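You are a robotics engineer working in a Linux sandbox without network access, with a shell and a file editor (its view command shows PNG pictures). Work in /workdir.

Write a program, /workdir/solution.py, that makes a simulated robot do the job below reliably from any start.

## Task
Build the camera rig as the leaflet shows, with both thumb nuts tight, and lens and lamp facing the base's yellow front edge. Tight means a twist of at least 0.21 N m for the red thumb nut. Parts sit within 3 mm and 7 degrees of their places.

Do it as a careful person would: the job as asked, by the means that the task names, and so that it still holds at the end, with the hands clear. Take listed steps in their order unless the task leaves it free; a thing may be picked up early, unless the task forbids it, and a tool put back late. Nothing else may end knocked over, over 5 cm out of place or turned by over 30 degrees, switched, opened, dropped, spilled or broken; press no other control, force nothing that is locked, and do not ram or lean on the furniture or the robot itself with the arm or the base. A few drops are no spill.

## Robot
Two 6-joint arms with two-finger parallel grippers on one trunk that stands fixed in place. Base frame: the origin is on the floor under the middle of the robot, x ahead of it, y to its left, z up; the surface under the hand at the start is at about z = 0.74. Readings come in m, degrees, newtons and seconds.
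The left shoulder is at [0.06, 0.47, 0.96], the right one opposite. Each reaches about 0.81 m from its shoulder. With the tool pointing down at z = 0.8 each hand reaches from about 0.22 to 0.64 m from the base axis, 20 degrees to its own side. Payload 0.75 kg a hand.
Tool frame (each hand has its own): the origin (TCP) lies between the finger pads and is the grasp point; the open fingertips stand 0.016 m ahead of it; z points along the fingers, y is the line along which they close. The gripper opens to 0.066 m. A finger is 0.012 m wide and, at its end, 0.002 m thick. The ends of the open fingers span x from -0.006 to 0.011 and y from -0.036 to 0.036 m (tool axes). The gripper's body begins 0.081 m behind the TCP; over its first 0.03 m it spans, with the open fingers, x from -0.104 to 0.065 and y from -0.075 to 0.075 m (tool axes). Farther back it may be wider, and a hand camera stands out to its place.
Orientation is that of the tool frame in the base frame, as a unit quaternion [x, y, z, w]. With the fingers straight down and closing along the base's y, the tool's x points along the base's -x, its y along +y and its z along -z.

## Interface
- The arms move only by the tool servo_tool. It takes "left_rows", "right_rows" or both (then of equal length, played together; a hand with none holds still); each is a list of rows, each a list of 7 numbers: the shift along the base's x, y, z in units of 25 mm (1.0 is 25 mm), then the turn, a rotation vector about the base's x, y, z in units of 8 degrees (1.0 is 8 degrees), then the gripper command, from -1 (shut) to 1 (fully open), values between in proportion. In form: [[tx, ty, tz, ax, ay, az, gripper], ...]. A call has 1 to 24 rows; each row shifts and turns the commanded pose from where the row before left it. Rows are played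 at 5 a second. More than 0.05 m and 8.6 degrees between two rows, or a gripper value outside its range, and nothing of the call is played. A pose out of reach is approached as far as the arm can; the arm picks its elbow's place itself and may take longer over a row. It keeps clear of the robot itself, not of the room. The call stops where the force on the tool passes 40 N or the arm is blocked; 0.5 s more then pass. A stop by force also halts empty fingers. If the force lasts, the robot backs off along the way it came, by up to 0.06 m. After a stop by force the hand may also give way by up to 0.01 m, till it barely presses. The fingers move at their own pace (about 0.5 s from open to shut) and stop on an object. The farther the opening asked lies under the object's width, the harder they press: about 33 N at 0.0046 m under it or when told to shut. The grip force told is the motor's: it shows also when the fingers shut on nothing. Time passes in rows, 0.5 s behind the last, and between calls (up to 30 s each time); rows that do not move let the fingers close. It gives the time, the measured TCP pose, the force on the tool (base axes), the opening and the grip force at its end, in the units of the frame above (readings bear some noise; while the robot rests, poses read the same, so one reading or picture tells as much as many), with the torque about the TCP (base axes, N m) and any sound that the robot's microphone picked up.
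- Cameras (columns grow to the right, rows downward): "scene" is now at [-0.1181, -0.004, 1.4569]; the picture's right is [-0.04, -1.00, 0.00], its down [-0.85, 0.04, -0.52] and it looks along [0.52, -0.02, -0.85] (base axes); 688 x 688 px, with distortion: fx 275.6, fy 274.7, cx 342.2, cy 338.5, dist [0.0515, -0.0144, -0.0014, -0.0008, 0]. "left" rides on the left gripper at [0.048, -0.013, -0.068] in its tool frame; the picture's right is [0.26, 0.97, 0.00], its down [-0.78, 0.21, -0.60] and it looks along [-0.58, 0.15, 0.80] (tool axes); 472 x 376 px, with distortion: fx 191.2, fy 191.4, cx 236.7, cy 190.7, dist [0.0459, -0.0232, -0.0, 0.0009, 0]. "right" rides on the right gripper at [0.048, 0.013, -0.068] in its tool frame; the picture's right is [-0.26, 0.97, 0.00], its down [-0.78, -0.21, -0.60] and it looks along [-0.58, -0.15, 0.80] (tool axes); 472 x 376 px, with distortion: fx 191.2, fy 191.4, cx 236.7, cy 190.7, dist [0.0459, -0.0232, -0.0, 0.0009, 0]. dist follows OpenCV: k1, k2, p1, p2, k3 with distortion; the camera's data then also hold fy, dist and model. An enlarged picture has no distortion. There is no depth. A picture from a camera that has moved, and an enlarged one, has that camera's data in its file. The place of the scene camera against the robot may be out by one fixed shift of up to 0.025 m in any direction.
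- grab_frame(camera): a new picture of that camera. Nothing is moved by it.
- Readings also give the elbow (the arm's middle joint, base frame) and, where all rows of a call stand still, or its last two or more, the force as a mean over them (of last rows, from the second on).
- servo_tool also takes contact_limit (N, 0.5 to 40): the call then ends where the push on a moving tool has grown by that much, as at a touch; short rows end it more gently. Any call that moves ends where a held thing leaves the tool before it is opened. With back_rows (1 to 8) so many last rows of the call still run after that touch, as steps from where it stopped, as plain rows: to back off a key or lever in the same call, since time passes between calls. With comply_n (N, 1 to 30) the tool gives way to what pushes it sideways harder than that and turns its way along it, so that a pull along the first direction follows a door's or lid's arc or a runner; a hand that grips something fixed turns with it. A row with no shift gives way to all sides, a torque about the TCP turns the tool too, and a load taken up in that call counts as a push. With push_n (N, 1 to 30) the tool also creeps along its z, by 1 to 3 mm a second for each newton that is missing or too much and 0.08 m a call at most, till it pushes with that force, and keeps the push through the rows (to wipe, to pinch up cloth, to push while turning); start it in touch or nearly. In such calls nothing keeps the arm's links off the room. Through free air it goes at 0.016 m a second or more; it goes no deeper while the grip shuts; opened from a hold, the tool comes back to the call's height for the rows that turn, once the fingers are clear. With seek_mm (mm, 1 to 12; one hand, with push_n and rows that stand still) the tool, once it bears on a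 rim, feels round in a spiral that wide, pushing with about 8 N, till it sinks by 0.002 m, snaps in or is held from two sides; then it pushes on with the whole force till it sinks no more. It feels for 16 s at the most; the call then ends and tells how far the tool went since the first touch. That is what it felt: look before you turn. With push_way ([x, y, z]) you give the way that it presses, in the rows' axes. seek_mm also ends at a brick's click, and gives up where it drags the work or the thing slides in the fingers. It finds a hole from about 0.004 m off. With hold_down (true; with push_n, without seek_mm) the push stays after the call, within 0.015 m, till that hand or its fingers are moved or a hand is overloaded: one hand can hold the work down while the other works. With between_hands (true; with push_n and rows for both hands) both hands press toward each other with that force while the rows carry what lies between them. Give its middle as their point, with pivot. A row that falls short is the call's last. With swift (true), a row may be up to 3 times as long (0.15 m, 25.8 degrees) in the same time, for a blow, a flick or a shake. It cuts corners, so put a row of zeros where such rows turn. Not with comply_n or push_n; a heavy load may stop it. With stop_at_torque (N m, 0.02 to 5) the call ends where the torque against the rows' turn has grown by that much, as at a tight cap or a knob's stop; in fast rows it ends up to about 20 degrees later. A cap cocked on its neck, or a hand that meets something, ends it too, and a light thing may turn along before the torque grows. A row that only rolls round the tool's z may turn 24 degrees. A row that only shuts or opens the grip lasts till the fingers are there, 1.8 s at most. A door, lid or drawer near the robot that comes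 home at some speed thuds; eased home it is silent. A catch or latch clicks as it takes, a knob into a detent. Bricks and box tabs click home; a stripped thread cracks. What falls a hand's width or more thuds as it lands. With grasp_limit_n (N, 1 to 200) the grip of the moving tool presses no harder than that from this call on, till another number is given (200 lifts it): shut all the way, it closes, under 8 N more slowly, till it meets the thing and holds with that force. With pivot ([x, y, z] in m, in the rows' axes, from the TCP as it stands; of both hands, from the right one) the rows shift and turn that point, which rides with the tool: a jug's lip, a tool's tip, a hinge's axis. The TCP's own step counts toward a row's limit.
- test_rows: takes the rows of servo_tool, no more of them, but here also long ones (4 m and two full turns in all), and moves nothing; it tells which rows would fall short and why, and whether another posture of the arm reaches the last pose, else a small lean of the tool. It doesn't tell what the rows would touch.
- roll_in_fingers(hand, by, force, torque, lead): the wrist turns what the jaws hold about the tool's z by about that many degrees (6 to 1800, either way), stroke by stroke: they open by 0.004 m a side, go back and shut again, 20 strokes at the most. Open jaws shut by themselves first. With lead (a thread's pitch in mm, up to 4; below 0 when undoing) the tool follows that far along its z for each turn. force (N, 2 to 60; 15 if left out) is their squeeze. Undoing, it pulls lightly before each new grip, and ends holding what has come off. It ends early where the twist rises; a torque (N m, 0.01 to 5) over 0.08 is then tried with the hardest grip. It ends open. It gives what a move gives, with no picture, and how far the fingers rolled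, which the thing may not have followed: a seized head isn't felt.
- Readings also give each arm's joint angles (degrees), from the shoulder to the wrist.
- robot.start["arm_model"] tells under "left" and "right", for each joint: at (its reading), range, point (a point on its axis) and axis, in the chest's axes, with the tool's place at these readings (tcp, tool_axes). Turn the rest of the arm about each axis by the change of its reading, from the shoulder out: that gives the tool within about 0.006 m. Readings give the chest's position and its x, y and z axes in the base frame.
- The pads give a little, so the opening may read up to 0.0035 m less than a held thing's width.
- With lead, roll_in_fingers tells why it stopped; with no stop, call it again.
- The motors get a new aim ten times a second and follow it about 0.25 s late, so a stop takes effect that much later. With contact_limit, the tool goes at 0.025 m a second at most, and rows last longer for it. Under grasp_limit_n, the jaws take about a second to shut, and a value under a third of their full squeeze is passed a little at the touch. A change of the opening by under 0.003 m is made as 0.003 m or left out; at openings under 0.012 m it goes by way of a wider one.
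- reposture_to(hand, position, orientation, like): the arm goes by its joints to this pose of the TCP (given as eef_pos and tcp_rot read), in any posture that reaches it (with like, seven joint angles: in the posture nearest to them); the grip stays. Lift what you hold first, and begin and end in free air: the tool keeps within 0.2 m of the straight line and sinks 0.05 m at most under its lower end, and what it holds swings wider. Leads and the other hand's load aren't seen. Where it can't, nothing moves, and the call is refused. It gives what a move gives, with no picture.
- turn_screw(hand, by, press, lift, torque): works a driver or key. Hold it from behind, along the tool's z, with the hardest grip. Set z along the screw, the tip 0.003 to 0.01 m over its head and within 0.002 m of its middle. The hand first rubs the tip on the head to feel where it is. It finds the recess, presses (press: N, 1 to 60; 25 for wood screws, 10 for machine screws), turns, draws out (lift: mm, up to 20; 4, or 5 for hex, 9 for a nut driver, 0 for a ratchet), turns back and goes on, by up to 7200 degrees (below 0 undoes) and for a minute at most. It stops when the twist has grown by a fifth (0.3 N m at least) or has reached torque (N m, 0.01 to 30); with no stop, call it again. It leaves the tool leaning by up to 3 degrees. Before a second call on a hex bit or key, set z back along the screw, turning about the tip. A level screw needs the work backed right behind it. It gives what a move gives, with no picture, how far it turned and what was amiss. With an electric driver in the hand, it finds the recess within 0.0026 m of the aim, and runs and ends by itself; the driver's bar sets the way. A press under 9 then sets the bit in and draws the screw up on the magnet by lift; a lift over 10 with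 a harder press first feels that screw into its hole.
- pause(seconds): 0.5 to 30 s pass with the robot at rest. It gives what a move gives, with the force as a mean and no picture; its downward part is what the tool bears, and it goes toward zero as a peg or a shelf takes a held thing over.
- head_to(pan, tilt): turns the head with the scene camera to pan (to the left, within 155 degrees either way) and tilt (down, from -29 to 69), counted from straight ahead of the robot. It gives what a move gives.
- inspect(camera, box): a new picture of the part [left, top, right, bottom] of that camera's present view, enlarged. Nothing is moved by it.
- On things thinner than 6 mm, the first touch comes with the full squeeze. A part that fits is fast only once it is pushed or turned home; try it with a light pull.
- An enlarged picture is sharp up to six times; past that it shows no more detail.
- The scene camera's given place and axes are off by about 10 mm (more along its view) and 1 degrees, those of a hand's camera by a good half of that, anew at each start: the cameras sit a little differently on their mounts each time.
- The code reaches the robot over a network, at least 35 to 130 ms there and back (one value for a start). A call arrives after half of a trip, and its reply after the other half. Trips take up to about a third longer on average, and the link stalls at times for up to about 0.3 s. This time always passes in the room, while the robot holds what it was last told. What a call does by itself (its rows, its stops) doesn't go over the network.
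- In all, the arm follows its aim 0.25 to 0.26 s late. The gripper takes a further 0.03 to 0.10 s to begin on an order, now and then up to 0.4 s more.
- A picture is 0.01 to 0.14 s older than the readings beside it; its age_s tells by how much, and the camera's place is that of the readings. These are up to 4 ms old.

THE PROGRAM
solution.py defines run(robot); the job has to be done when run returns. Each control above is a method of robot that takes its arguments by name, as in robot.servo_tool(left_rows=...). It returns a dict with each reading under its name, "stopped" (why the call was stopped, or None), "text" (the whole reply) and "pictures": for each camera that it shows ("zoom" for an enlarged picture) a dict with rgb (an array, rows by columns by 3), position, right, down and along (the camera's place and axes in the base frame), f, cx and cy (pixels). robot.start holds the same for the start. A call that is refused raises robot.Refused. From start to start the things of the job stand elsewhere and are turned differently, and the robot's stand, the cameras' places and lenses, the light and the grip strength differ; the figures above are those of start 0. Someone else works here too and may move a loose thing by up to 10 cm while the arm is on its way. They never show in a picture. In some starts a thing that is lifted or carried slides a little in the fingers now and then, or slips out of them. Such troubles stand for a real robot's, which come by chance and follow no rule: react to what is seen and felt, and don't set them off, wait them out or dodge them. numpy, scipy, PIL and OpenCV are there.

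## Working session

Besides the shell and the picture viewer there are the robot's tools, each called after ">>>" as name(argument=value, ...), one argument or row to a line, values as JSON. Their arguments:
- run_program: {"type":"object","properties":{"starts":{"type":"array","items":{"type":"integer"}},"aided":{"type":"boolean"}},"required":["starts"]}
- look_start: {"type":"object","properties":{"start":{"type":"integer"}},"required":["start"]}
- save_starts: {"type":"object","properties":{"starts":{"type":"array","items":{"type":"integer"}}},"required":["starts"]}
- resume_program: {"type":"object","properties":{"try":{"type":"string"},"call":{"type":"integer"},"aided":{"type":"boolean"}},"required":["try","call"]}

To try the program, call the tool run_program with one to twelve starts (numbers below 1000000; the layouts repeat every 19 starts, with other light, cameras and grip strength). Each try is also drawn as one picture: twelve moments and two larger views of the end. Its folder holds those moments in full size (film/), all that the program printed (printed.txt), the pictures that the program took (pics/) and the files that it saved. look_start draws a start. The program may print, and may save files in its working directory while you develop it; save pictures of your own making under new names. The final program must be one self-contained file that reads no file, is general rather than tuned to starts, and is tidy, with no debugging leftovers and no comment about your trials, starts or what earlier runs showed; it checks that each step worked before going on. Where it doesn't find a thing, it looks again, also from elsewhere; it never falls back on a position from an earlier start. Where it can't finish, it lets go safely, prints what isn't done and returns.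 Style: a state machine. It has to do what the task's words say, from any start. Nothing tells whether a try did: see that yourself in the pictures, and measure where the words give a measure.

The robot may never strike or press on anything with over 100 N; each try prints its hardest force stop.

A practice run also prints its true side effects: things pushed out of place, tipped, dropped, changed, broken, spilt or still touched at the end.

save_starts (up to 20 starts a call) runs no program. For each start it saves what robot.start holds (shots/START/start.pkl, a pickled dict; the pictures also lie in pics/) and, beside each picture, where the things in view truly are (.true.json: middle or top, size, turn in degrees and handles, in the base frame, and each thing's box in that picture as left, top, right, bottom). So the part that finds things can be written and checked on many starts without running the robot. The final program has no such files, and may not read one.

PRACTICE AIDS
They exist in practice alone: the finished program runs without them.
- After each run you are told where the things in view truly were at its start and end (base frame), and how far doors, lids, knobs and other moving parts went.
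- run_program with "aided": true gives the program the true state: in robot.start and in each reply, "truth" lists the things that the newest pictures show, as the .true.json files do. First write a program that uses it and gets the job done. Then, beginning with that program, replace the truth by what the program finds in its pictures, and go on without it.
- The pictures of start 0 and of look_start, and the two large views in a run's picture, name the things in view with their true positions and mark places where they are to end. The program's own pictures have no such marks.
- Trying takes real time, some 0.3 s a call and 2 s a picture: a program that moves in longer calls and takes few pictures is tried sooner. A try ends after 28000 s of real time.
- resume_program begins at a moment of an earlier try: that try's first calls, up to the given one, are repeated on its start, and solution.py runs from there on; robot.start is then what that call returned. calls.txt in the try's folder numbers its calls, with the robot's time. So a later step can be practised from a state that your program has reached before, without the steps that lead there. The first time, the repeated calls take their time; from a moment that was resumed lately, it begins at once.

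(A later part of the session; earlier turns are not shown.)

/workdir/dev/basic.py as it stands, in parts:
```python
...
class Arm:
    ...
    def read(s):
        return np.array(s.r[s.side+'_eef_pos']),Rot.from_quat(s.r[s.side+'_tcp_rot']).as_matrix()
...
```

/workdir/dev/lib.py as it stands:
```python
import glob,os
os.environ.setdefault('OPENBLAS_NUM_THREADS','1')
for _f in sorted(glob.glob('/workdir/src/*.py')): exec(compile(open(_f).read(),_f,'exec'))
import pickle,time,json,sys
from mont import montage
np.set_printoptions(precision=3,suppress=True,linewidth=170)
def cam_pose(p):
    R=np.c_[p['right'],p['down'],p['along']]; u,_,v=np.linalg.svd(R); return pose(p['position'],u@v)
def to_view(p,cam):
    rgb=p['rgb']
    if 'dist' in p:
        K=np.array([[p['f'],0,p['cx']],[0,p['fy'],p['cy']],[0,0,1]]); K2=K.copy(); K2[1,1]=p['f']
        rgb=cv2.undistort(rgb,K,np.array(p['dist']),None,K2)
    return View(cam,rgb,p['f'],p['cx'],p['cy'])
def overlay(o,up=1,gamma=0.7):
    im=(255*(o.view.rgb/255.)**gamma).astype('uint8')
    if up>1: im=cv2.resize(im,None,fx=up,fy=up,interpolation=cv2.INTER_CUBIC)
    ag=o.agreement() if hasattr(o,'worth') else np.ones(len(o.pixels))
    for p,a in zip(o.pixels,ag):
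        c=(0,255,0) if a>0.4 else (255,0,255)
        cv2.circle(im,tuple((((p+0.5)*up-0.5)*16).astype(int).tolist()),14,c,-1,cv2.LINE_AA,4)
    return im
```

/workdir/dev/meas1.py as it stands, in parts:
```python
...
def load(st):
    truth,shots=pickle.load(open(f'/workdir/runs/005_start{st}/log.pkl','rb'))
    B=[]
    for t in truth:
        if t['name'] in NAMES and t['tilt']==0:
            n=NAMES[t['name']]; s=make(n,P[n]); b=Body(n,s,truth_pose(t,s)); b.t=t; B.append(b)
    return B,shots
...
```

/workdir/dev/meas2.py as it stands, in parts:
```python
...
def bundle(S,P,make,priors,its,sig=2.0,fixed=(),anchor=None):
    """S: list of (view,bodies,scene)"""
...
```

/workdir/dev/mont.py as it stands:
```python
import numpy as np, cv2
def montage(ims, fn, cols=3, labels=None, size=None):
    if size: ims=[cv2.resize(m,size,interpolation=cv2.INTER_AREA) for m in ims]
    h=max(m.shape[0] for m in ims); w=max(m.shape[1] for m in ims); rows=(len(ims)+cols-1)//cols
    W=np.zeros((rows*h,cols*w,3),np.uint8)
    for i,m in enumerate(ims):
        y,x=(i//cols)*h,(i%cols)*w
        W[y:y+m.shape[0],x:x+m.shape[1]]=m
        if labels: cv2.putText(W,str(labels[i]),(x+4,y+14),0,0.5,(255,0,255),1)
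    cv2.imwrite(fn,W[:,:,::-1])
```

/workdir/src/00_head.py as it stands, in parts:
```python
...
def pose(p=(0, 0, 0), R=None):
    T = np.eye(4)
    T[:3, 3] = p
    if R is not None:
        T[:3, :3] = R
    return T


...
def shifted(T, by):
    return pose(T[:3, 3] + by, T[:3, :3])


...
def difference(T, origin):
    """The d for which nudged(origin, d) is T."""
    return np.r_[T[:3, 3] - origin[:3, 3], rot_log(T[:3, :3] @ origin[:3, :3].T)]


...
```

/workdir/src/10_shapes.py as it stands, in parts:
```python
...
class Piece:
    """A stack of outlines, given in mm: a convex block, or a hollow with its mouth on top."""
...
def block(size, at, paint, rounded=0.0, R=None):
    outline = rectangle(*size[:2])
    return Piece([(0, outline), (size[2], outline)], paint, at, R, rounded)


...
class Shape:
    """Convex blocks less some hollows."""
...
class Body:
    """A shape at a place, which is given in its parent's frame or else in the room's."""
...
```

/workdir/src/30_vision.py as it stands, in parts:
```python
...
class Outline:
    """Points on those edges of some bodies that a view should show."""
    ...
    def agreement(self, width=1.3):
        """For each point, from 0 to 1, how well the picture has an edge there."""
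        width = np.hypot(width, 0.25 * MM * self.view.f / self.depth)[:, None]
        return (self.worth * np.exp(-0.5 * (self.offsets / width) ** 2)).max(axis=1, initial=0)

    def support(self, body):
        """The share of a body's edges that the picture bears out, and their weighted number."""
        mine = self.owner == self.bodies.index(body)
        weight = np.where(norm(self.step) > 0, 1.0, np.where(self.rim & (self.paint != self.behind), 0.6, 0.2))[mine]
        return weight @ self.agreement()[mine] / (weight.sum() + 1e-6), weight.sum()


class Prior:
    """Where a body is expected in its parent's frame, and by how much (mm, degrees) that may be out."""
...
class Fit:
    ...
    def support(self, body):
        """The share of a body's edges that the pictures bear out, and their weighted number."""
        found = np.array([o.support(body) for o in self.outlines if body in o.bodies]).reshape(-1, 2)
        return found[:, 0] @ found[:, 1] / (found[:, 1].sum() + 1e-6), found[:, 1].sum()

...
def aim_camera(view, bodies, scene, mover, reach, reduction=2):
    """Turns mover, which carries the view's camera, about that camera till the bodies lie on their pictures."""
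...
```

View /workdir/pics/leaf.png

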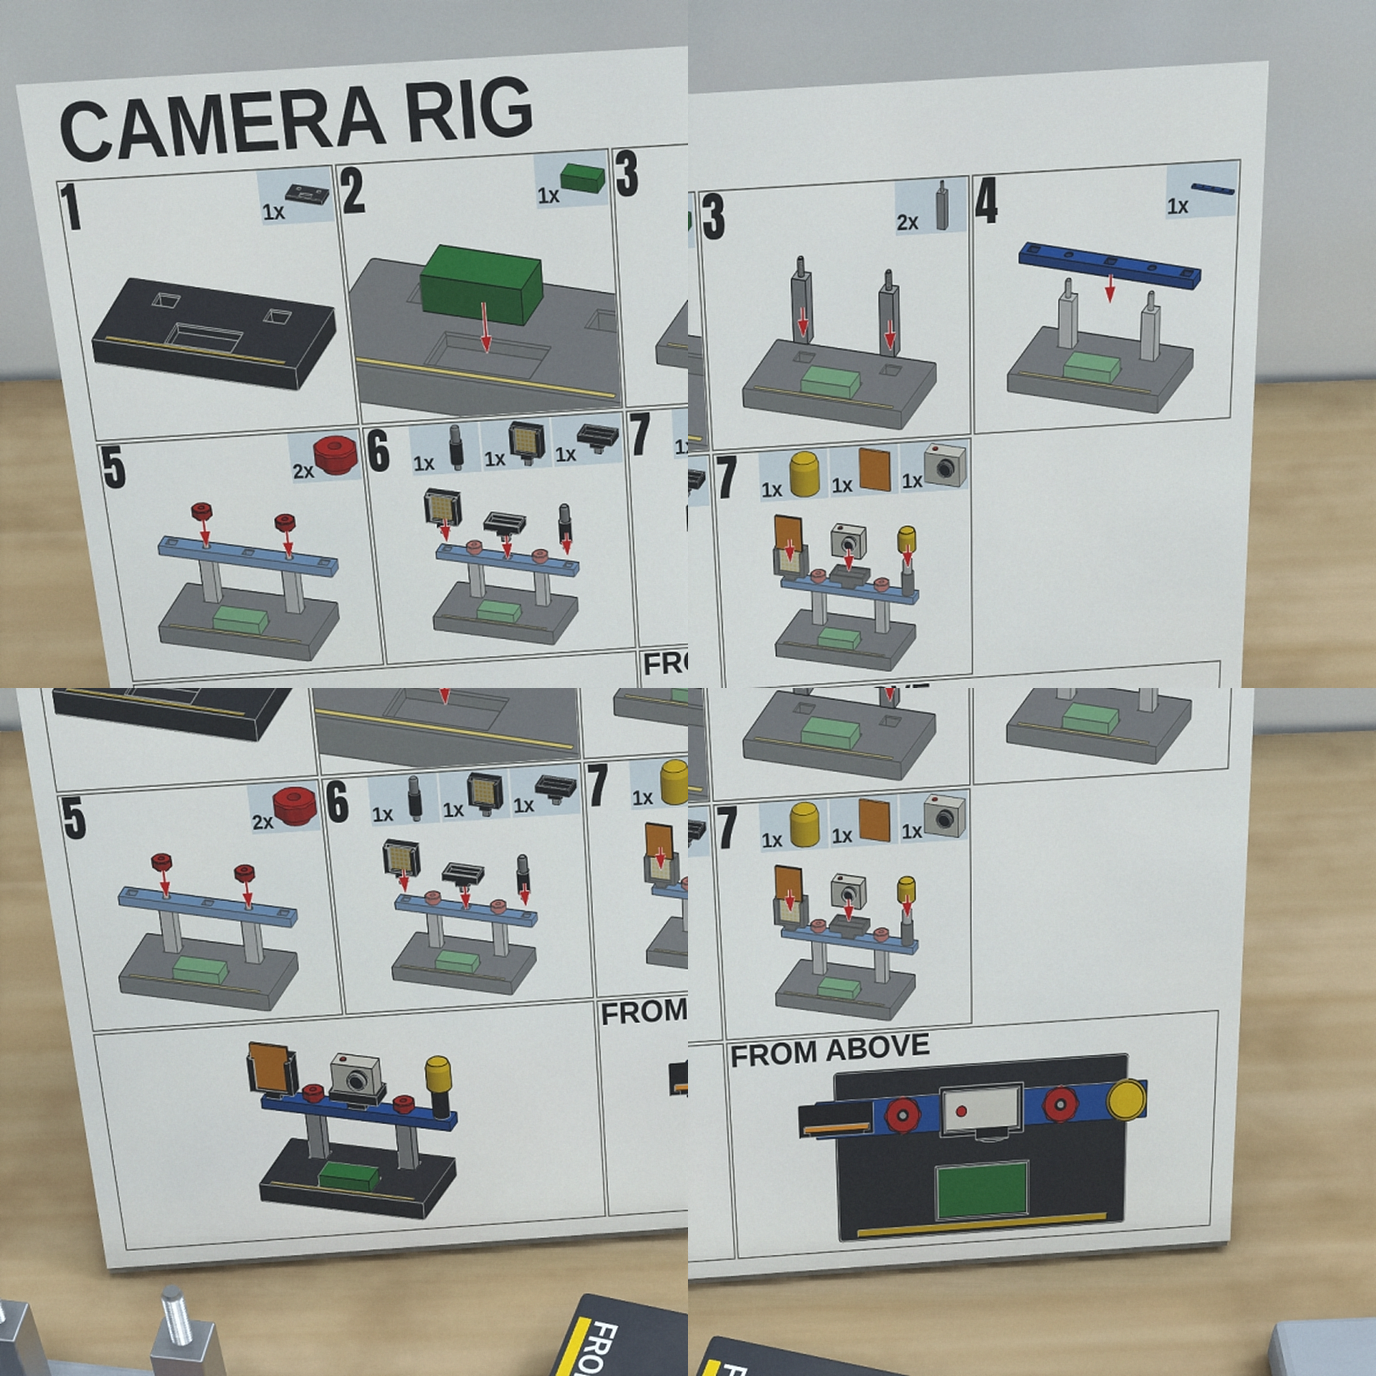

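```bash
cd /workdir; python3 - <<'E'
import json
for i in range(19):
    T=json.load(open(f'shots/{i}/pics/000_scene.true.json'))['things']
    s=f'{i:2d} '
    for n in ['camera rig base','first gear tray','second gear tray','camera cradle','stick microphone']:
        t=[t for t in T if t['name']==n]
        s+= (' | %5.2f %5.2f %4d t%2d z%.3f'%(t[0]['centre'][0],t[0]['centre'][1],t[0]['yaw'],t[0]['tilt'],t[0]['foot_top_z'][0]) if n in('camera cradle','stick microphone') else ' | %5.2f %5.2f %4d'%(t[0]['centre'][0],t[0]['centre'][1],t[0]['yaw'])) if t else ' | --'
    print(s)
E
cat solution.py | head -60
```

```text
 0  |  0.44 -0.03  161 |  0.42  0.23 -101 |  0.44 -0.35  -90 |  0.55 -0.48 -178 t 0 z0.740 |  0.62 -0.35   91 t90 z0.738
 1  |  0.46 -0.09  -15 |  0.45  0.16  -90 |  0.45 -0.38  -75 |  0.58 -0.30   21 t 0 z0.740 |  0.55 -0.43  -75 t 0 z0.748
 2  |  0.52 -0.01  -93 |  0.49  0.27  -92 |  0.49 -0.30 -107 |  0.60 -0.17  153 t61 z0.728 |  0.43 -0.46  163 t90 z0.736
 3  |  0.53  0.03 -162 |  0.54  0.32  -81 |  0.52 -0.24  -82 |  0.70 -0.19 -125 t41 z0.722 |  0.54 -0.41    6 t90 z0.738
 4  |  0.49  0.03 -174 |  0.49  0.30 -104 | -- |  0.48 -0.46   -1 t61 z0.728 |  0.56 -0.37  -89 t 0 z0.748
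 5  |  0.43 -0.09   -3 |  0.39  0.26  -96 |  0.43 -0.36  -70 |  0.50 -0.26  -70 t 0 z0.748 |  0.54 -0.39  -70 t 0 z0.748
 6  |  0.45 -0.11 -107 |  0.44  0.18  -90 |  0.41 -0.43  -83 |  0.59 -0.34  -81 t61 z0.728 |  0.51 -0.49  -83 t 0 z0.748
 7  |  0.52 -0.04  -98 |  0.47  0.24  -83 | -- |  0.35 -0.21   -5 t61 z0.728 |  0.53 -0.46  -95 t 0 z0.748
 8  |  0.46  0.01  -72 |  0.45  0.31  -85 | -- |  0.31 -0.14  -17 t90 z0.740 |  0.62 -0.43  -88 t90 z0.736
 9  |  0.43 -0.02 -118 |  0.41  0.28  -95 |  0.46 -0.32 -100 |  0.56 -0.27 -100 t 0 z0.748 |  0.54 -0.40 -100 t 0 z0.748
10  |  0.46 -0.13  -13 |  0.45  0.15  -92 |  0.43 -0.40  -88 |  0.56 -0.26   94 t41 z0.722 |  0.58 -0.49  179 t 0 z0.740
11  |  0.45  0.02  164 |  0.44  0.32  -86 |  0.41 -0.30  -88 |  0.49 -0.14  176 t61 z0.728 |  0.61 -0.36   91 t90 z0.739
12  |  0.50 -0.01  -97 |  0.46  0.31  -83 |  0.49 -0.30  -90 |  0.62 -0.14  -76 t41 z0.722 |  0.60 -0.47   -5 t90 z0.736
13  |  0.46 -0.05 -142 |  0.42  0.26  -87 |  0.44 -0.35  -90 |  0.44 -0.51  -28 t61 z0.728 |  0.53 -0.42  -90 t 0 z0.748
14  |  0.43 -0.15  -92 |  0.45  0.17  -88 |  0.43 -0.50  -87 |  0.53 -0.34  173 t61 z0.728 |  0.53 -0.57  -87 t 0 z0.748
15  |  0.52  0.00  136 |  0.47  0.28  -83 |  0.44 -0.29  -76 |  0.49 -0.43   96 t 0 z0.740 |  0.54 -0.34  -76 t 0 z0.748
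16  |  0.52 -0.08  -80 |  0.49  0.21  -80 |  0.49 -0.36  -88 |  0.67 -0.44  -99 t61 z0.728 |  0.58 -0.42  -88 t 0 z0.748
17  |  0.45 -0.10  -67 |  0.45  0.21  -91 |  0.42 -0.39  -86 |  0.50 -0.32  -86 t 0 z0.748 |  0.56 -0.55    4 t90 z0.738
18  |  0.57 -0.08  -16 |  0.51  0.17  -89 |  0.54 -0.40  -90 |  0.60 -0.56  -15 t61 z0.728 |  0.52 -0.56   -1 t90 z0.738
import numpy as np, pickle, time, os
from scipy.spatial.transform import Rotation as Rot
np.set_printoptions(precision=4, suppress=True, linewidth=160)
def toolR(az, tilt=0.0, roll=0.0):
    R0=np.array([[-1,0,0],[0,1,0],[0,0,-1.]])
    return Rot.from_euler('z',az,degrees=True).as_matrix()@Rot.from_euler('y',-tilt,degrees=True).as_matrix()@R0@Rot.from_euler('z',roll,degrees=True).as_matrix()
class Arm:
    def __init__(s,robot,side):
        s.robot=robot; s.side=side; s.r=robot.start
        s.p,s.R=s.read(); s.g=1
    def read(s):
        return np.array(s.r[s.side+'_eef_pos']),Rot.from_quat(s.r[s.side+'_tcp_rot']).as_matrix()
    def go(s,p,R=None,g=None,step=0.025,hold=0,**kw):
        p=np.array(p,float); R=s.R if R is None else R
        if g is not None: s.g=g
        d=p-s.p; w=Rot.from_matrix(R@s.R.T).as_rotvec(degrees=True)
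        n=max(1,int(np.ceil(max(np.linalg.norm(d)/step,np.linalg.norm(w)/7))))
        rows=[list(d/n/0.025)+list(w/n/8)+[s.g]]*n+[[0]*6+[s.g]]*hold
        while rows:
            s.r=s.robot.servo_tool(**{s.side+'_rows':rows[:24]},**kw); rows=rows[24:]
            if s.r['stopped']: print('STOP',s.r['stopped']); break
        s.p,s.R=p,R
        return s.r
    def show(s,tag=''):
        p,R=s.read()
        print(tag,'t%.1f'%s.r['time_s'],'cmd',s.p,'err mm',np.round((p-s.p)*1000,1),'deg',np.round(Rot.from_matrix(R@s.R.T).as_rotvec(degrees=True),2),'F',s.r[s.side+'_wrist_force'],'T',s.r[s.side+'_wrist_torque'],'w',s.r[s.side+'_width'],'q',s.r[s.side+'_joint angles'])
def Rx(a): c,s=np.cos(a),np.sin(a); return np.array([[1,0,0],[0,c,-s],[0,s,c]])
def Ry(a): c,s=np.cos(a),np.sin(a); return np.array([[c,0,s],[0,1,0],[-s,0,c]])
def Rz(a): c,s=np.cos(a),np.sin(a); return np.array([[c,-s,0],[s,c,0],[0,0,1]])
SH={'left':np.array([0.06,0.47,0.96]),'right':np.array([0.06,-0.47,0.96])}
def fk(side,q):
    A=Rz(q[0])@Ry(q[1]); B=A@Ry(q[2]); R=B@Rz(q[3])@Ry(q[4])@Rz(q[5])
    return SH[side]+A@[0.06,0,0.3]+B@[0,0,0.3]+R@[0,0,0.2],R
def ik(side,p,R):
    w=p-R[:,2]*0.2-SH[side]; q0=np.arctan2(w[1],w[0]); r=np.hypot(w[0],w[1]); d=np.hypot(r,w[2]); a=np.hypot(.06,.3); o=np.arctan2(.06,.3)
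    c=(d*d-a*a-.09)/(2*a*.3)
    if abs(c)>1: return None
    e=np.arccos(c); q1=np.arctan2(r,w[2])-np.arctan2(.3*np.sin(e),a+.3*np.cos(e))-o; q2=e+o
    M=(Rz(q0)@Ry(q1+q2)).T@R
    q4=np.arccos(M[2,2]); q3=np.arctan2(M[1,2],M[0,2]); q5=np.arctan2(M[2,1],-M[2,0])
    return np.array([q0,q1,q2,q3,q4,q5])
def qread(r,side):
    q=np.radians(np.array(r[side+'_joint angles'])[[0,1,3,4,5,6]])
    return q*([-1,1,1,-1,1,-1] if side=='left' else 1)
import cv2
def project(pic,P):
    P=np.atleast_2d(P)-pic['position']; x=P@pic['right']/(P@pic['along']); y=P@pic['down']/(P@pic['along'])
    k=pic.get('dist',np.zeros(5)); r2=x*x+y*y; g=1+k[0]*r2+k[1]*r2*r2
    return np.c_[pic['f']*x*g+pic['cx'],pic.get('fy',pic['f'])*y*g+pic['cy']]
CAM={'left':np.array([0.048,-0.013,-0.068]),'right':np.array([0.048,0.013,-0.068])}
def run(robot):
    out=open('out.txt','w'); import sys; sys.stdout=out
    A={s:Arm(robot,s) for s in SH}
    R,Lf=A['right'],A['left']
    Lf.go([0.3,0.4,1.05],toolR(0)); R.go([0.3,-0.3,1.05],toolR(0))
    t=[t for t in robot.grab_frame(camera='scene')['truth'] if 'base' in t['name']][0]
    c=np.array(t['centre'])+Rz(np.radians(t['yaw']))@[0.015,-0.03,0]
    R.go([c[0],c[1],0.82],toolR(40,15),g=-1,hold=3); R.show()
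    R.go([c[0],c[1],0.762],step=0.008); R.show()
    for k in range(9):
```

```bash
cd /workdir/dev; python3 - <<'E'
from lib import *
L,O=pickle.load(open('../runs/006_start2/log.pkl','rb'))
print(len(L),len(O))
def d(x,k=0):
    if isinstance(x,dict): return {a:d(b) for a,b in x.items()}
    if isinstance(x,(list,tuple)): return [d(b) for b in x]
    if isinstance(x,np.ndarray): return x.shape if x.size>9 else np.round(x,3).tolist()
    return x
print(d(L[0])); print(d(O[0]))
E
sed -n '/^def run/,$p' ../runs/006_start2/solution.py
```

```text
10 5
{'side': 'left', 'w': 0.0659, 'pic': {'position': [0.353, 0.26, 1.026], 'right': [0.737, 0.654, -0.17], 'down': [0.346, -0.148, 0.927], 'along': [0.581, -0.742, -0.335], 'f': 191.2, 'cx': 236.7, 'cy': 190.7, 'fy': 191.4, 'dist': [0.046, -0.023, -0.0, 0.001, 0.0], 'model': 'radial', 'age_s': 0.024, 'rgb': (376, 472, 3)}}
{'full': {'position': [0.386, 0.202, 1.02], 'right': [0.962, 0.116, -0.245], 'down': [0.23, 0.127, 0.965], 'along': [0.143, -0.985, 0.095], 'f': 191.2, 'cx': 236.7, 'cy': 190.7, 'fy': 191.4, 'dist': [0.046, -0.023, -0.0, 0.001, 0.0], 'model': 'radial', 'age_s': 0.023, 'rgb': (376, 472, 3)}, 'zoom': {'position': [0.386, 0.202, 1.02], 'right': [0.963, 0.116, -0.245], 'down': [0.23, 0.127, 0.965], 'along': [0.143, -0.985, 0.095], 'f': 427.4, 'cx': 274.6, 'cy': 213.7, 'age_s': 0.024, 'rgb': (376, 472, 3)}, 'read': [[0.399, -0.119, 0.977], [[-1.0, 0.002, -0.01], [0.002, 1.0, 0.0], [0.01, -0.0, -1.0]]], 'w': 0.0492}
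def run(robot):
    out=open('out.txt','w'); import sys; sys.stdout=out
    A={s:Arm(robot,s) for s in SH}; L=[]
    R,Lf=A['right'],A['left']
    R.go([0.40,-0.12,0.98],toolR(0)); Lf.go([0.40,0.2,1.0],toolR(-60,35))
    for g in (1,0.5,0,-0.5,-1):
        R.go(R.p,g=g,hold=5); Lf.go(Lf.p,g=g,hold=5)
        for s in A: L.append(dict(side=s,w=A[s].r[s+'_width'],pic=robot.grab_frame(camera=s)['pictures'][s]))
    Lf.go(Lf.p,g=1,hold=3); R.go(R.p,g=0.5,hold=3)
    O=[]
    Lf.go([0.40,0.12,1.03],toolR(-90,60))
    for az in (0,45,90,135,180):
        R.go([0.40,-0.12,0.98],toolR(az),hold=2)
        pic=robot.grab_frame(camera='left')['pictures']['left']
        u=project(pic,R.p+[0,0,0.06])[0]; h=85
        z=robot.inspect(camera='left',box=[int(max(0,u[0]-h*1.25)),int(max(0,u[1]-h)),int(u[0]+h*1.25),int(u[1]+h)])['pictures']['zoom']
        O.append(dict(full=pic,zoom=z,read=R.read(),w=R.r['right_width']))
    pickle.dump((L,O),open('log.pkl','wb'))
    Lf.go([0.3,0.4,1.05],toolR(0))
    t=[t for t in robot.grab_frame(camera='scene')['truth'] if 'base' in t['name']][0]
    c=np.array(t['centre'])+Rz(np.radians(t['yaw']))@[0,-0.03,0]
    R.go([c[0],c[1],0.82],toolR(40,20),g=-1,hold=3); R.show()
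    for k in range(14):
        R.go(R.p+[0,0,-0.005]); R.show('down')
        if R.r['right_wrist_force'][2]>8: break
    R.go(R.p+[0,0,0.01]); R.show('up')
    for k in range(6):
        R.go(R.p+[-0.02,0,0],step=0.007); R.show('drag')
        print([(t['centre'],t['yaw']) for t in robot.grab_frame(camera='scene')['truth'] if 'base' in t['name']])
    R.go(R.p+[0.005,0,0.1]); out.flush()
```

```bash
cd /workdir/dev; python3 - <<'E'
from lib import *
L,O=pickle.load(open('../runs/006_start2/log.pkl','rb'))
g=lambda im:(255*(im/255.)**0.55).astype('uint8')
ims=[g(to_view(L[i]['pic'],None).rgb) for i in (1,5,9,0)]+[g(o['zoom']['rgb']) for o in O]
montage(ims,'/workdir/pics/a.png')
E
```

```text
(no output)
```

View /workdir/pics/a.png

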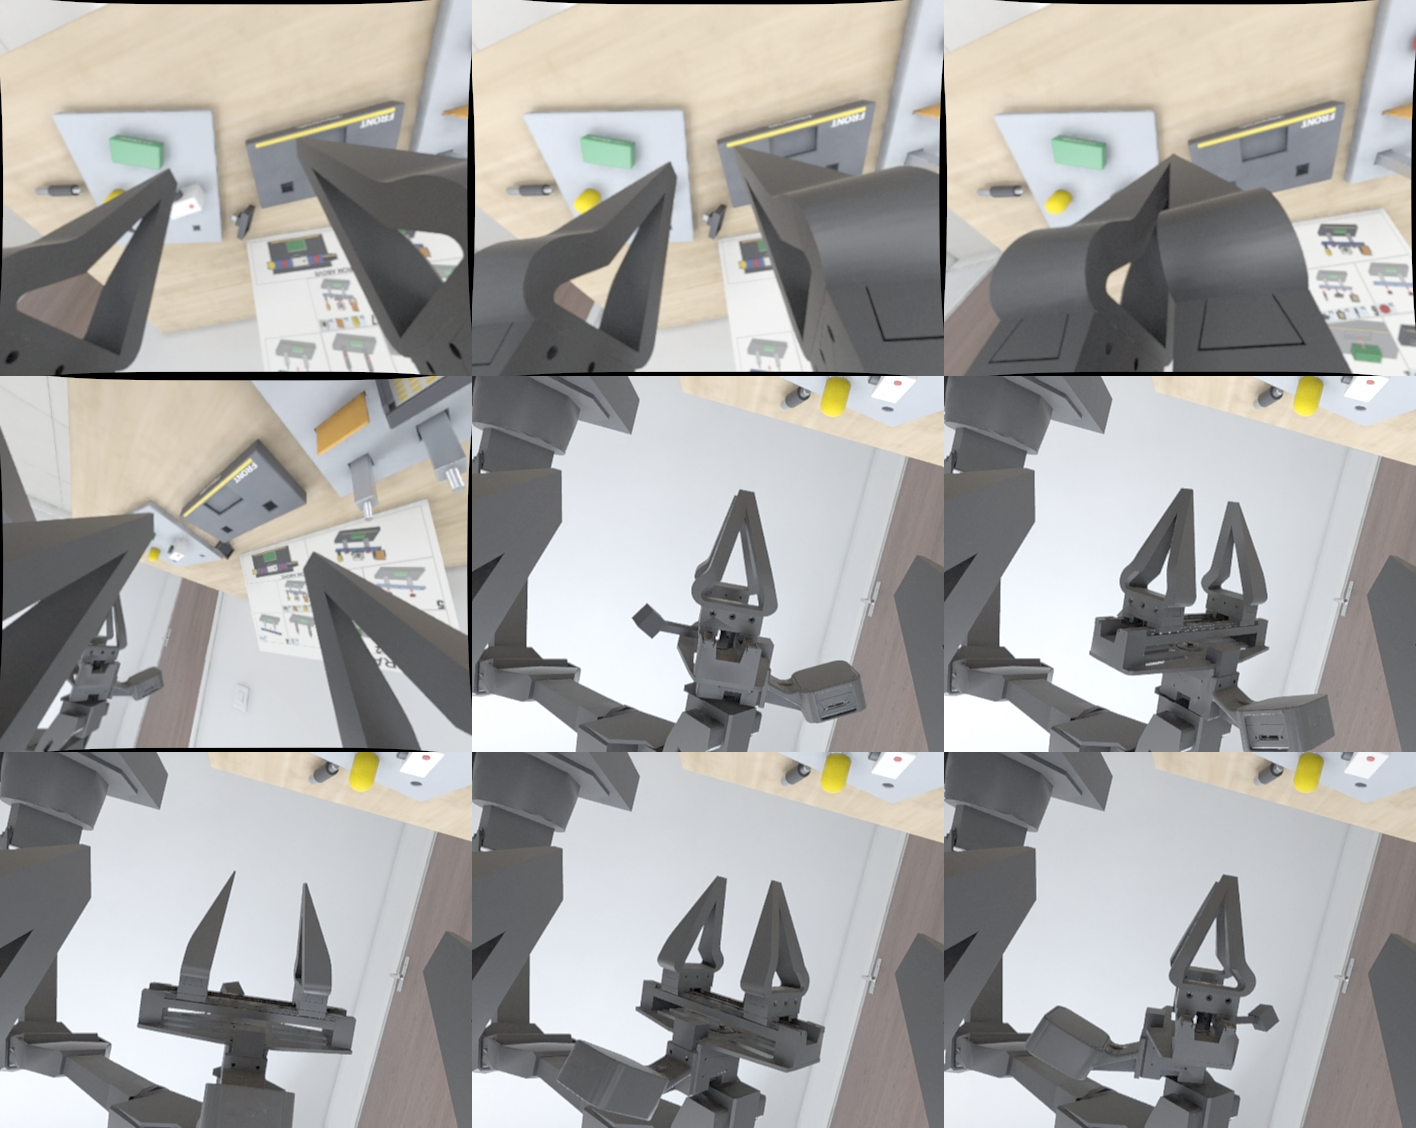

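```bash
cd /workdir/dev; cat > fing.py <<'E'
from meas2 import *
PF=dict(finger=dict(z0=16,a0=-2,b0=6,t0=1.5,z1=-35,a1=-17,b1=21,i1=1,t1=15,za=-44,a2=-20,b2=24,i2=1,t2=16,zb=-54,a3=-18,b3=22,i3=1,t3=16))
def fshape(p,s):
    g=type('g',(),p)
    def rect(a,b,i,t): 
        r=np.array([[b,t],[a,t],[a,i],[b,i]],float)
        return r if s>0 else (r*[1,-1])[::-1]
    return Shape(Piece([(g.z1,rect(g.a1,g.b1,g.i1,g.t1)),(g.z0,rect(g.a0,g.b0,0,g.t0))],BLACK,rounded=0.0),
       Piece([(g.zb,rect(g.a3,g.b3,g.i3,g.t3)),(g.za,rect(g.a2,g.b2,g.i2,g.t2)),(g.z1,rect(g.a1,g.b1,g.i1,g.t1))],BLACK))
NOM={'left':pose((0.048,-0.013,-0.068)),'right':pose((0.048,0.013,-0.068))}
def tool(r,s): return pose(r[s+'_eef_pos'],Rotation.from_quat(r[s+'_tcp_rot']).as_matrix())
if __name__=='__main__':
    st=pickle.load(open('../shots/2/start.pkl','rb'))
    for s in SIDES: NOM[s]=inv(tool(st,s))@cam_pose(st['pictures'][s]); print(NOM[s])
    L,O=pickle.load(open('../runs/006_start2/log.pkl','rb')); ims=[]
    def fingers(w,hand=None): return [Body('finger',fshape(PF['finger'],k),pose((0,k*w/2,0)),hand) for k in(-1,1)]
    for i in (1,5,9,0):
        v=to_view(L[i]['pic'],Body('c',None,NOM[L[i]['side']])); F=fingers(L[i]['w']); ims.append(overlay(Outline(v,F,F,4),gamma=.55))
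    for o in O:
        hand=Body('h',None,pose(*o['read'])); v=to_view(o['zoom'],Body('c',None,cam_pose(o['zoom']))); F=fingers(o['w'],hand)
        aim_camera(v,F,F,v.camera,0.15); Fit([(v,F)],[Prior(hand,10,3)],F)
        ims.append(overlay(Outline(v,F,F,4),gamma=.55))
    montage(ims,'/workdir/pics/a.png')
E
python3 fing.py
```

```text
[[ 0.255 -0.775 -0.578  0.047]
 [ 0.967  0.206  0.151 -0.013]
 [ 0.002 -0.597  0.802 -0.068]
 [ 0.     0.     0.     1.   ]]
[[-0.257 -0.775 -0.577  0.048]
 [ 0.966 -0.205 -0.154  0.013]
 [ 0.001 -0.597  0.802 -0.067]
 [ 0.     0.     0.     1.   ]]
```

View /workdir/pics/a.png

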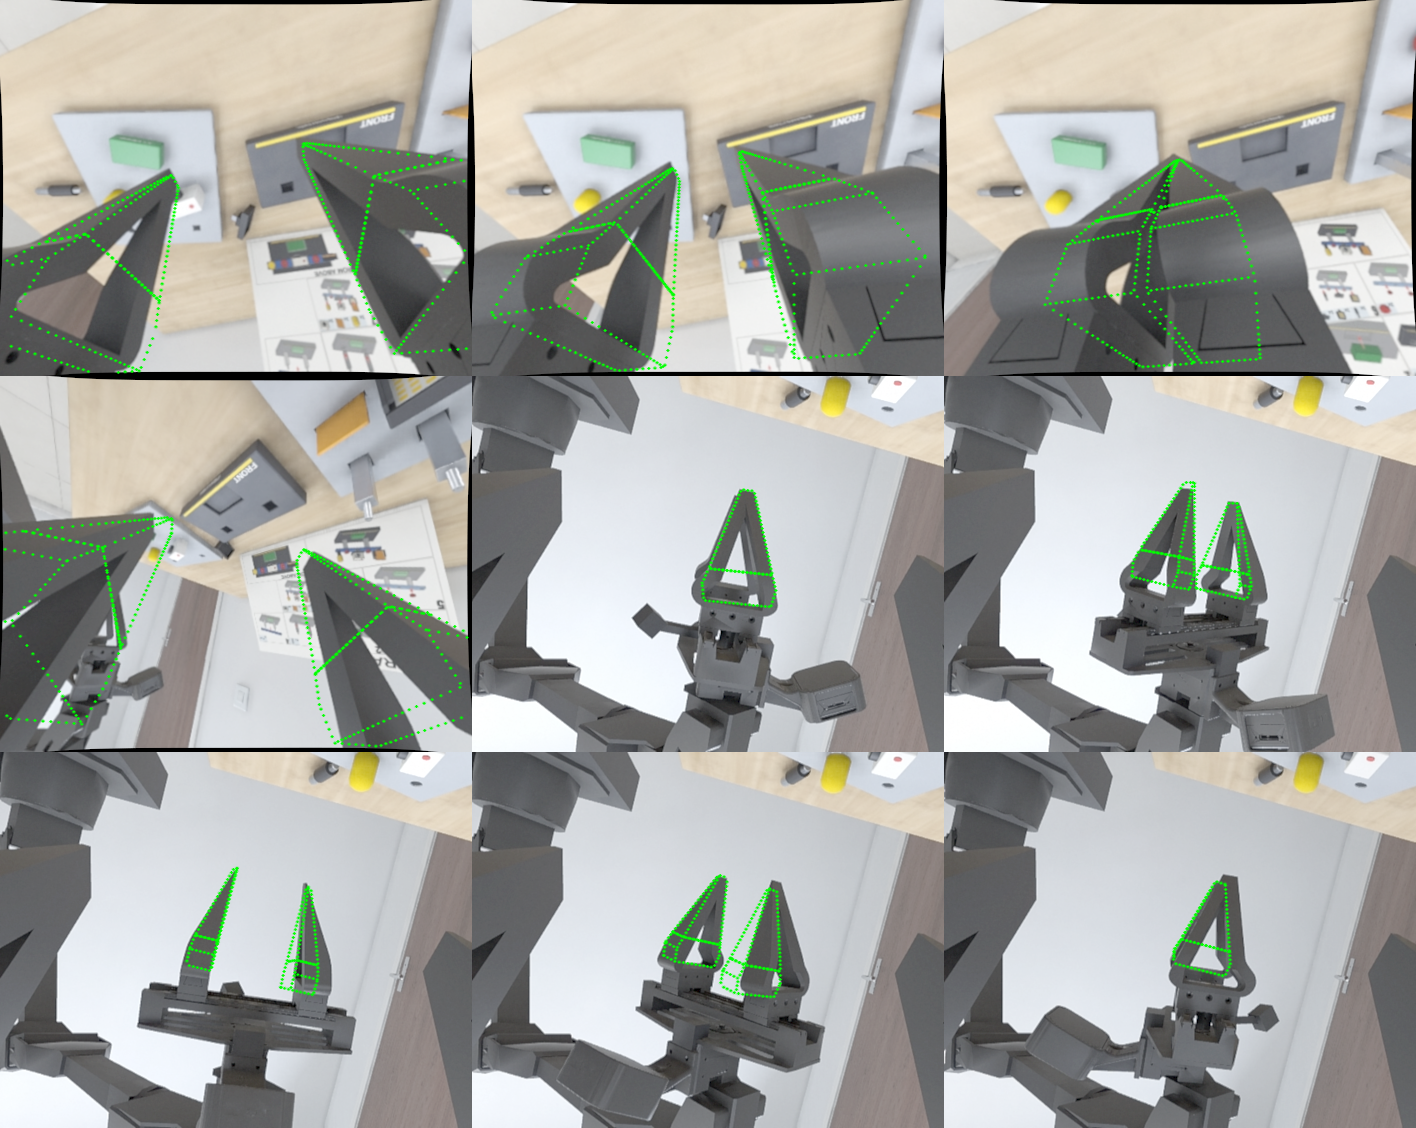

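```bash
cd /workdir/dev; cat > fing.py <<'E'
from meas2 import *
PF=dict(finger=dict(z0=16,a0=-1.5,b0=6,t0=1.5,z1=-40,a1=-15,b1=20,i1=5,t1=22,za=-56,a2=-20,b2=29,i2=6.5,t2=24,zb=-66,a3=-18,b3=27,i3=7,t3=24))
def fshape(n,p):
    g=type('g',(),p)
    rect=lambda a,b,i,t: np.array([[b,t],[a,t],[a,i],[b,i]],float)
    return Shape(Piece([(g.z1,rect(g.a1,g.b1,g.i1,g.t1)),(g.z0,rect(g.a0,g.b0,0,g.t0))],BLACK))
def bulge(p):
    g=type('g',(),p)
    rect=lambda a,b,i,t: np.array([[b,t],[a,t],[a,i],[b,i]],float)
    return Shape(Piece([(-70,rect(-18,27,7,25)),(-62,rect(-21,30,7,25)),(-52,rect(-19,29,6,25)),(-40,rect(-16,22,4.5,24))],BLACK))
def tool(r,s): return pose(r[s+'_eef_pos'],Rotation.from_quat(r[s+'_tcp_rot']).as_matrix())
st=pickle.load(open('../shots/2/start.pkl','rb'))
NOM={s:inv(tool(st,s))@cam_pose(st['pictures'][s]) for s in SIDES}
def fingers(w,hand=None): 
    F=[Body('finger',fshape(0,PF['finger']),pose((0,k*w/2,0),np.diag([1,k,1.])),hand) for k in(-1,1)]
    return F,F+[Body('b',bulge(PF['finger']),None,f) for f in F]
if __name__=='__main__':
    L,O=pickle.load(open('../runs/006_start2/log.pkl','rb')); S=[]; priors=[]; cams={}
    for k in range(19):
        st=pickle.load(open(f'../shots/{k}/start.pkl','rb'))
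        for s in SIDES:
            c=cams[k,s]=Body('c',None,inv(tool(st,s))@cam_pose(st['pictures'][s])); pr=Prior(c,3,0.5); priors.append(pr)
            v=to_view(st['pictures'][s],c); F,sc=fingers(st[s+'_width']); sh=[(v,F)]; S.append((v,F,sc))
            best=(-1,)
            for d in itertools.product((-4,0,4),repeat=3):
                c.local=shifted(pr.at,np.array(d)*MM)
                f=Fit(sh,[pr],sc,((2,5),(1,4)),most=80); sup=sum(f.support(x)[0] for x in F)
                if sup>best[0]: best=(sup,c.local)
            c.local=best[1]
    for l in L: F,sc=fingers(l['w']); S.append((to_view(l['pic'],cams[2,l['side']]),F,sc))
    for o in O:
        hand=Body('h',None,pose(*o['read'])); v=to_view(o['zoom'],Body('c',None,cam_pose(o['zoom']))); F,sc=fingers(o['w'],hand)
        aim_camera(v,F,sc,v.camera,0.15); pr=Prior(hand,10,3); Fit([(v,F)],[pr],sc); priors.append(pr); S.append((v,F,sc))
    outs=bundle(S,PF,fshape,priors,[(12,1.5),(10,1.2),(8,1.0),(8,.8),(6,.6),(6,.5),(6,.4),(5,.3),(5,.25),(5,.2),(5,.2),(5,.2)],sig=4,fixed=[('finger',k) for k in ('z0','z1')])
    D=np.array([difference(p.body.local,p.at) for p in priors[:38]])*np.r_[[1000]*3,[1/DEG]*3]
    print(D[::2].mean(0),D[1::2].mean(0),D.std(0),np.abs(D).max(0))
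    print(np.array([o.agreement().mean() for o in outs]))
    montage([overlay(outs[i],gamma=.55) for i in (39,43,47,38,48,49,50,51,52)],'/workdir/pics/a.png')
E
time python3 fing.py
```

```text
agree 0.472 bias 0.00; agree 0.479 bias 0.00; agree 0.485 bias 0.00; agree 0.497 bias 0.00; agree 0.503 bias 0.00; agree 0.512 bias 0.00; agree 0.516 bias 0.00; agree 0.519 bias 0.00; agree 0.520 bias 0.00; agree 0.523 bias 0.00; agree 0.528 bias 0.00; agree 0.528 bias 0.00; 
finger z0=16.0 a0=2.2? b0=8.7? t0=-1.9 z1=-40.0 a1=-15.2? b1=20.0? i1=3.5 t1=22.4 za=-56.0? a2=-20.0? b2=29.0? i2=6.5? t2=24.0? zb=-66.0? a3=-18.0? b3=27.0? i3=7.0? t3=24.0?
[-0.363  1.209 -1.582  0.    -0.055  0.178] [-0.031 -1.551 -2.322 -0.055 -0.064 -0.099] [3.645 3.247 3.141 0.197 0.281 0.428] [6.089 8.641 9.287 0.475 0.773 0.875]
[0.587 0.562 0.501 0.478 0.564 0.509 0.247 0.553 0.548 0.502 0.583 0.437 0.548 0.609 0.567 0.506 0.499 0.417 0.564 0.577 0.577 0.502 0.515 0.46  0.482 0.549 0.521 0.504
 0.562 0.533 0.535 0.474 0.582 0.179 0.524 0.523 0.529 0.548 0.547 0.486 0.516 0.506 0.531 0.567 0.543 0.576 0.413 0.669 0.668 0.442 0.675 0.642 0.767]
real	0m11.325s
user	0m10.807s
sys	0m0.371s
```

View /workdir/pics/a.png

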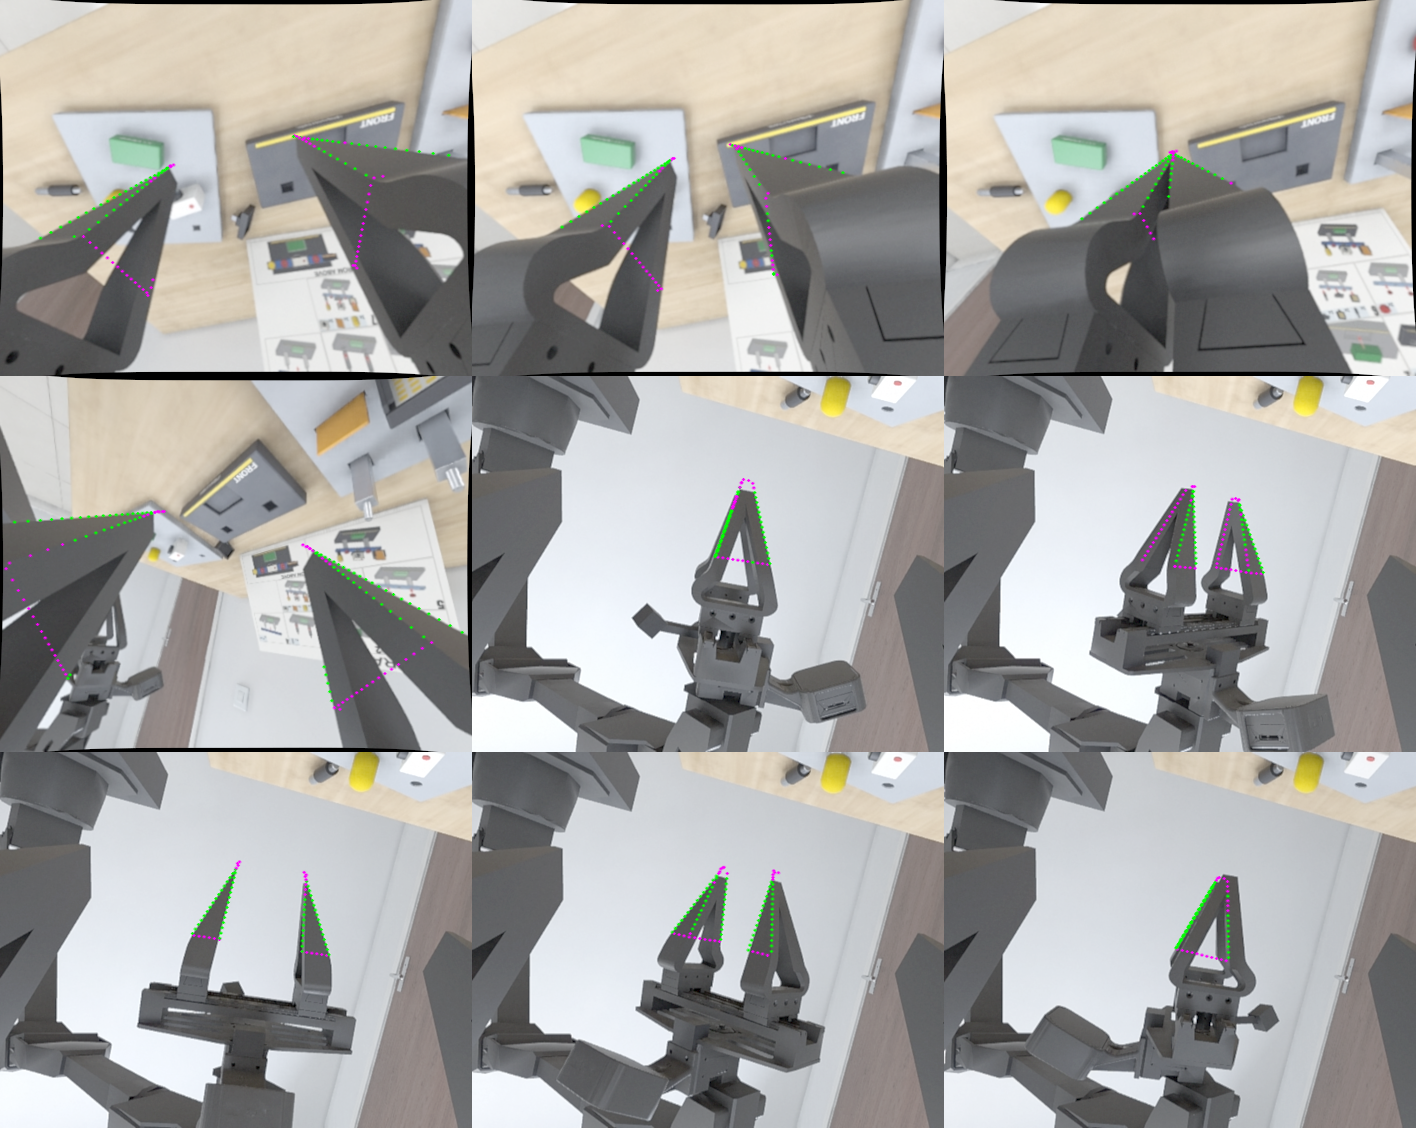

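```bash
cd /workdir/dev; python3 - <<'E'
import re
s=open('fing.py').read()
s=s.replace("z0=16,a0=-1.5,b0=6,t0=1.5,z1=-40,a1=-15,b1=20,i1=5,t1=22,za=-56,a2=-20,b2=29,i2=6.5,t2=24,zb=-66,a3=-18,b3=27,i3=7,t3=24","z0=14,a0=-1,b0=8,t0=0.6,i0=0,z1=-38,a1=-15,b1=20,i1=3.5,t1=21.5")
s=s.replace("rect(g.a0,g.b0,0,g.t0)","rect(g.a0,g.b0,g.i0,g.i0+g.t0)").replace("for k in ('z0','z1')","for k in ('t0','z1')")
s=s.replace("return F,F+[Body('b',bulge(PF['finger']),None,f) for f in F]","return F,F+[Body('b',bulge(PF['finger']),None,f) for f in F]+([Body('bg',Shape(block((4000,4000,10),(0,0,200),GREY)))] if hand is None else [])")
s=s.replace("(-40,rect(-16,22,4.5,24))","(-37.5,rect(-16,21,3,23))").replace("rect(-19,29,6,25)","rect(-19,28,4.5,25)")
open('fing.py','w').write(s)
E
time python3 fing.py
```

```text
agree 0.587 bias 1.98; agree 0.375 bias 2.21; agree 0.388 bias 1.88; agree 0.450 bias 1.52; agree 0.512 bias 1.16; agree 0.570 bias 0.92; agree 0.603 bias 0.67; agree 0.632 bias 0.43; agree 0.650 bias 0.28; agree 0.657 bias 0.13; agree 0.666 bias 0.05; agree 0.669 bias 0.01; 
finger z0=10.9 a0=-0.6? b0=9.7? t0=0.6 i0=-0.0 z1=-38.0 a1=-17.1? b1=19.2? i1=4.3 t1=22.9
[-0.813  0.484 -2.287  0.074 -0.099  0.071] [ 0.599 -1.019 -4.27  -0.132 -0.074 -0.098] [4.813 3.778 4.92  0.315 0.253 0.383] [10.086  8.233 10.734  0.697  0.836  1.039]
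[0.731 0.714 0.649 0.655 0.688 0.641 0.678 0.658 0.698 0.632 0.718 0.472 0.672 0.728 0.674 0.659 0.665 0.71  0.681 0.638 0.697 0.647 0.67  0.623 0.655 0.615 0.69  0.67
 0.683 0.673 0.659 0.666 0.709 0.7   0.653 0.668 0.678 0.61  0.659 0.632 0.649 0.624 0.722 0.629 0.622 0.746 0.491 0.614 0.772 0.694 0.82  0.728 0.744]
real	0m9.677s
user	0m9.302s
sys	0m0.293s
```

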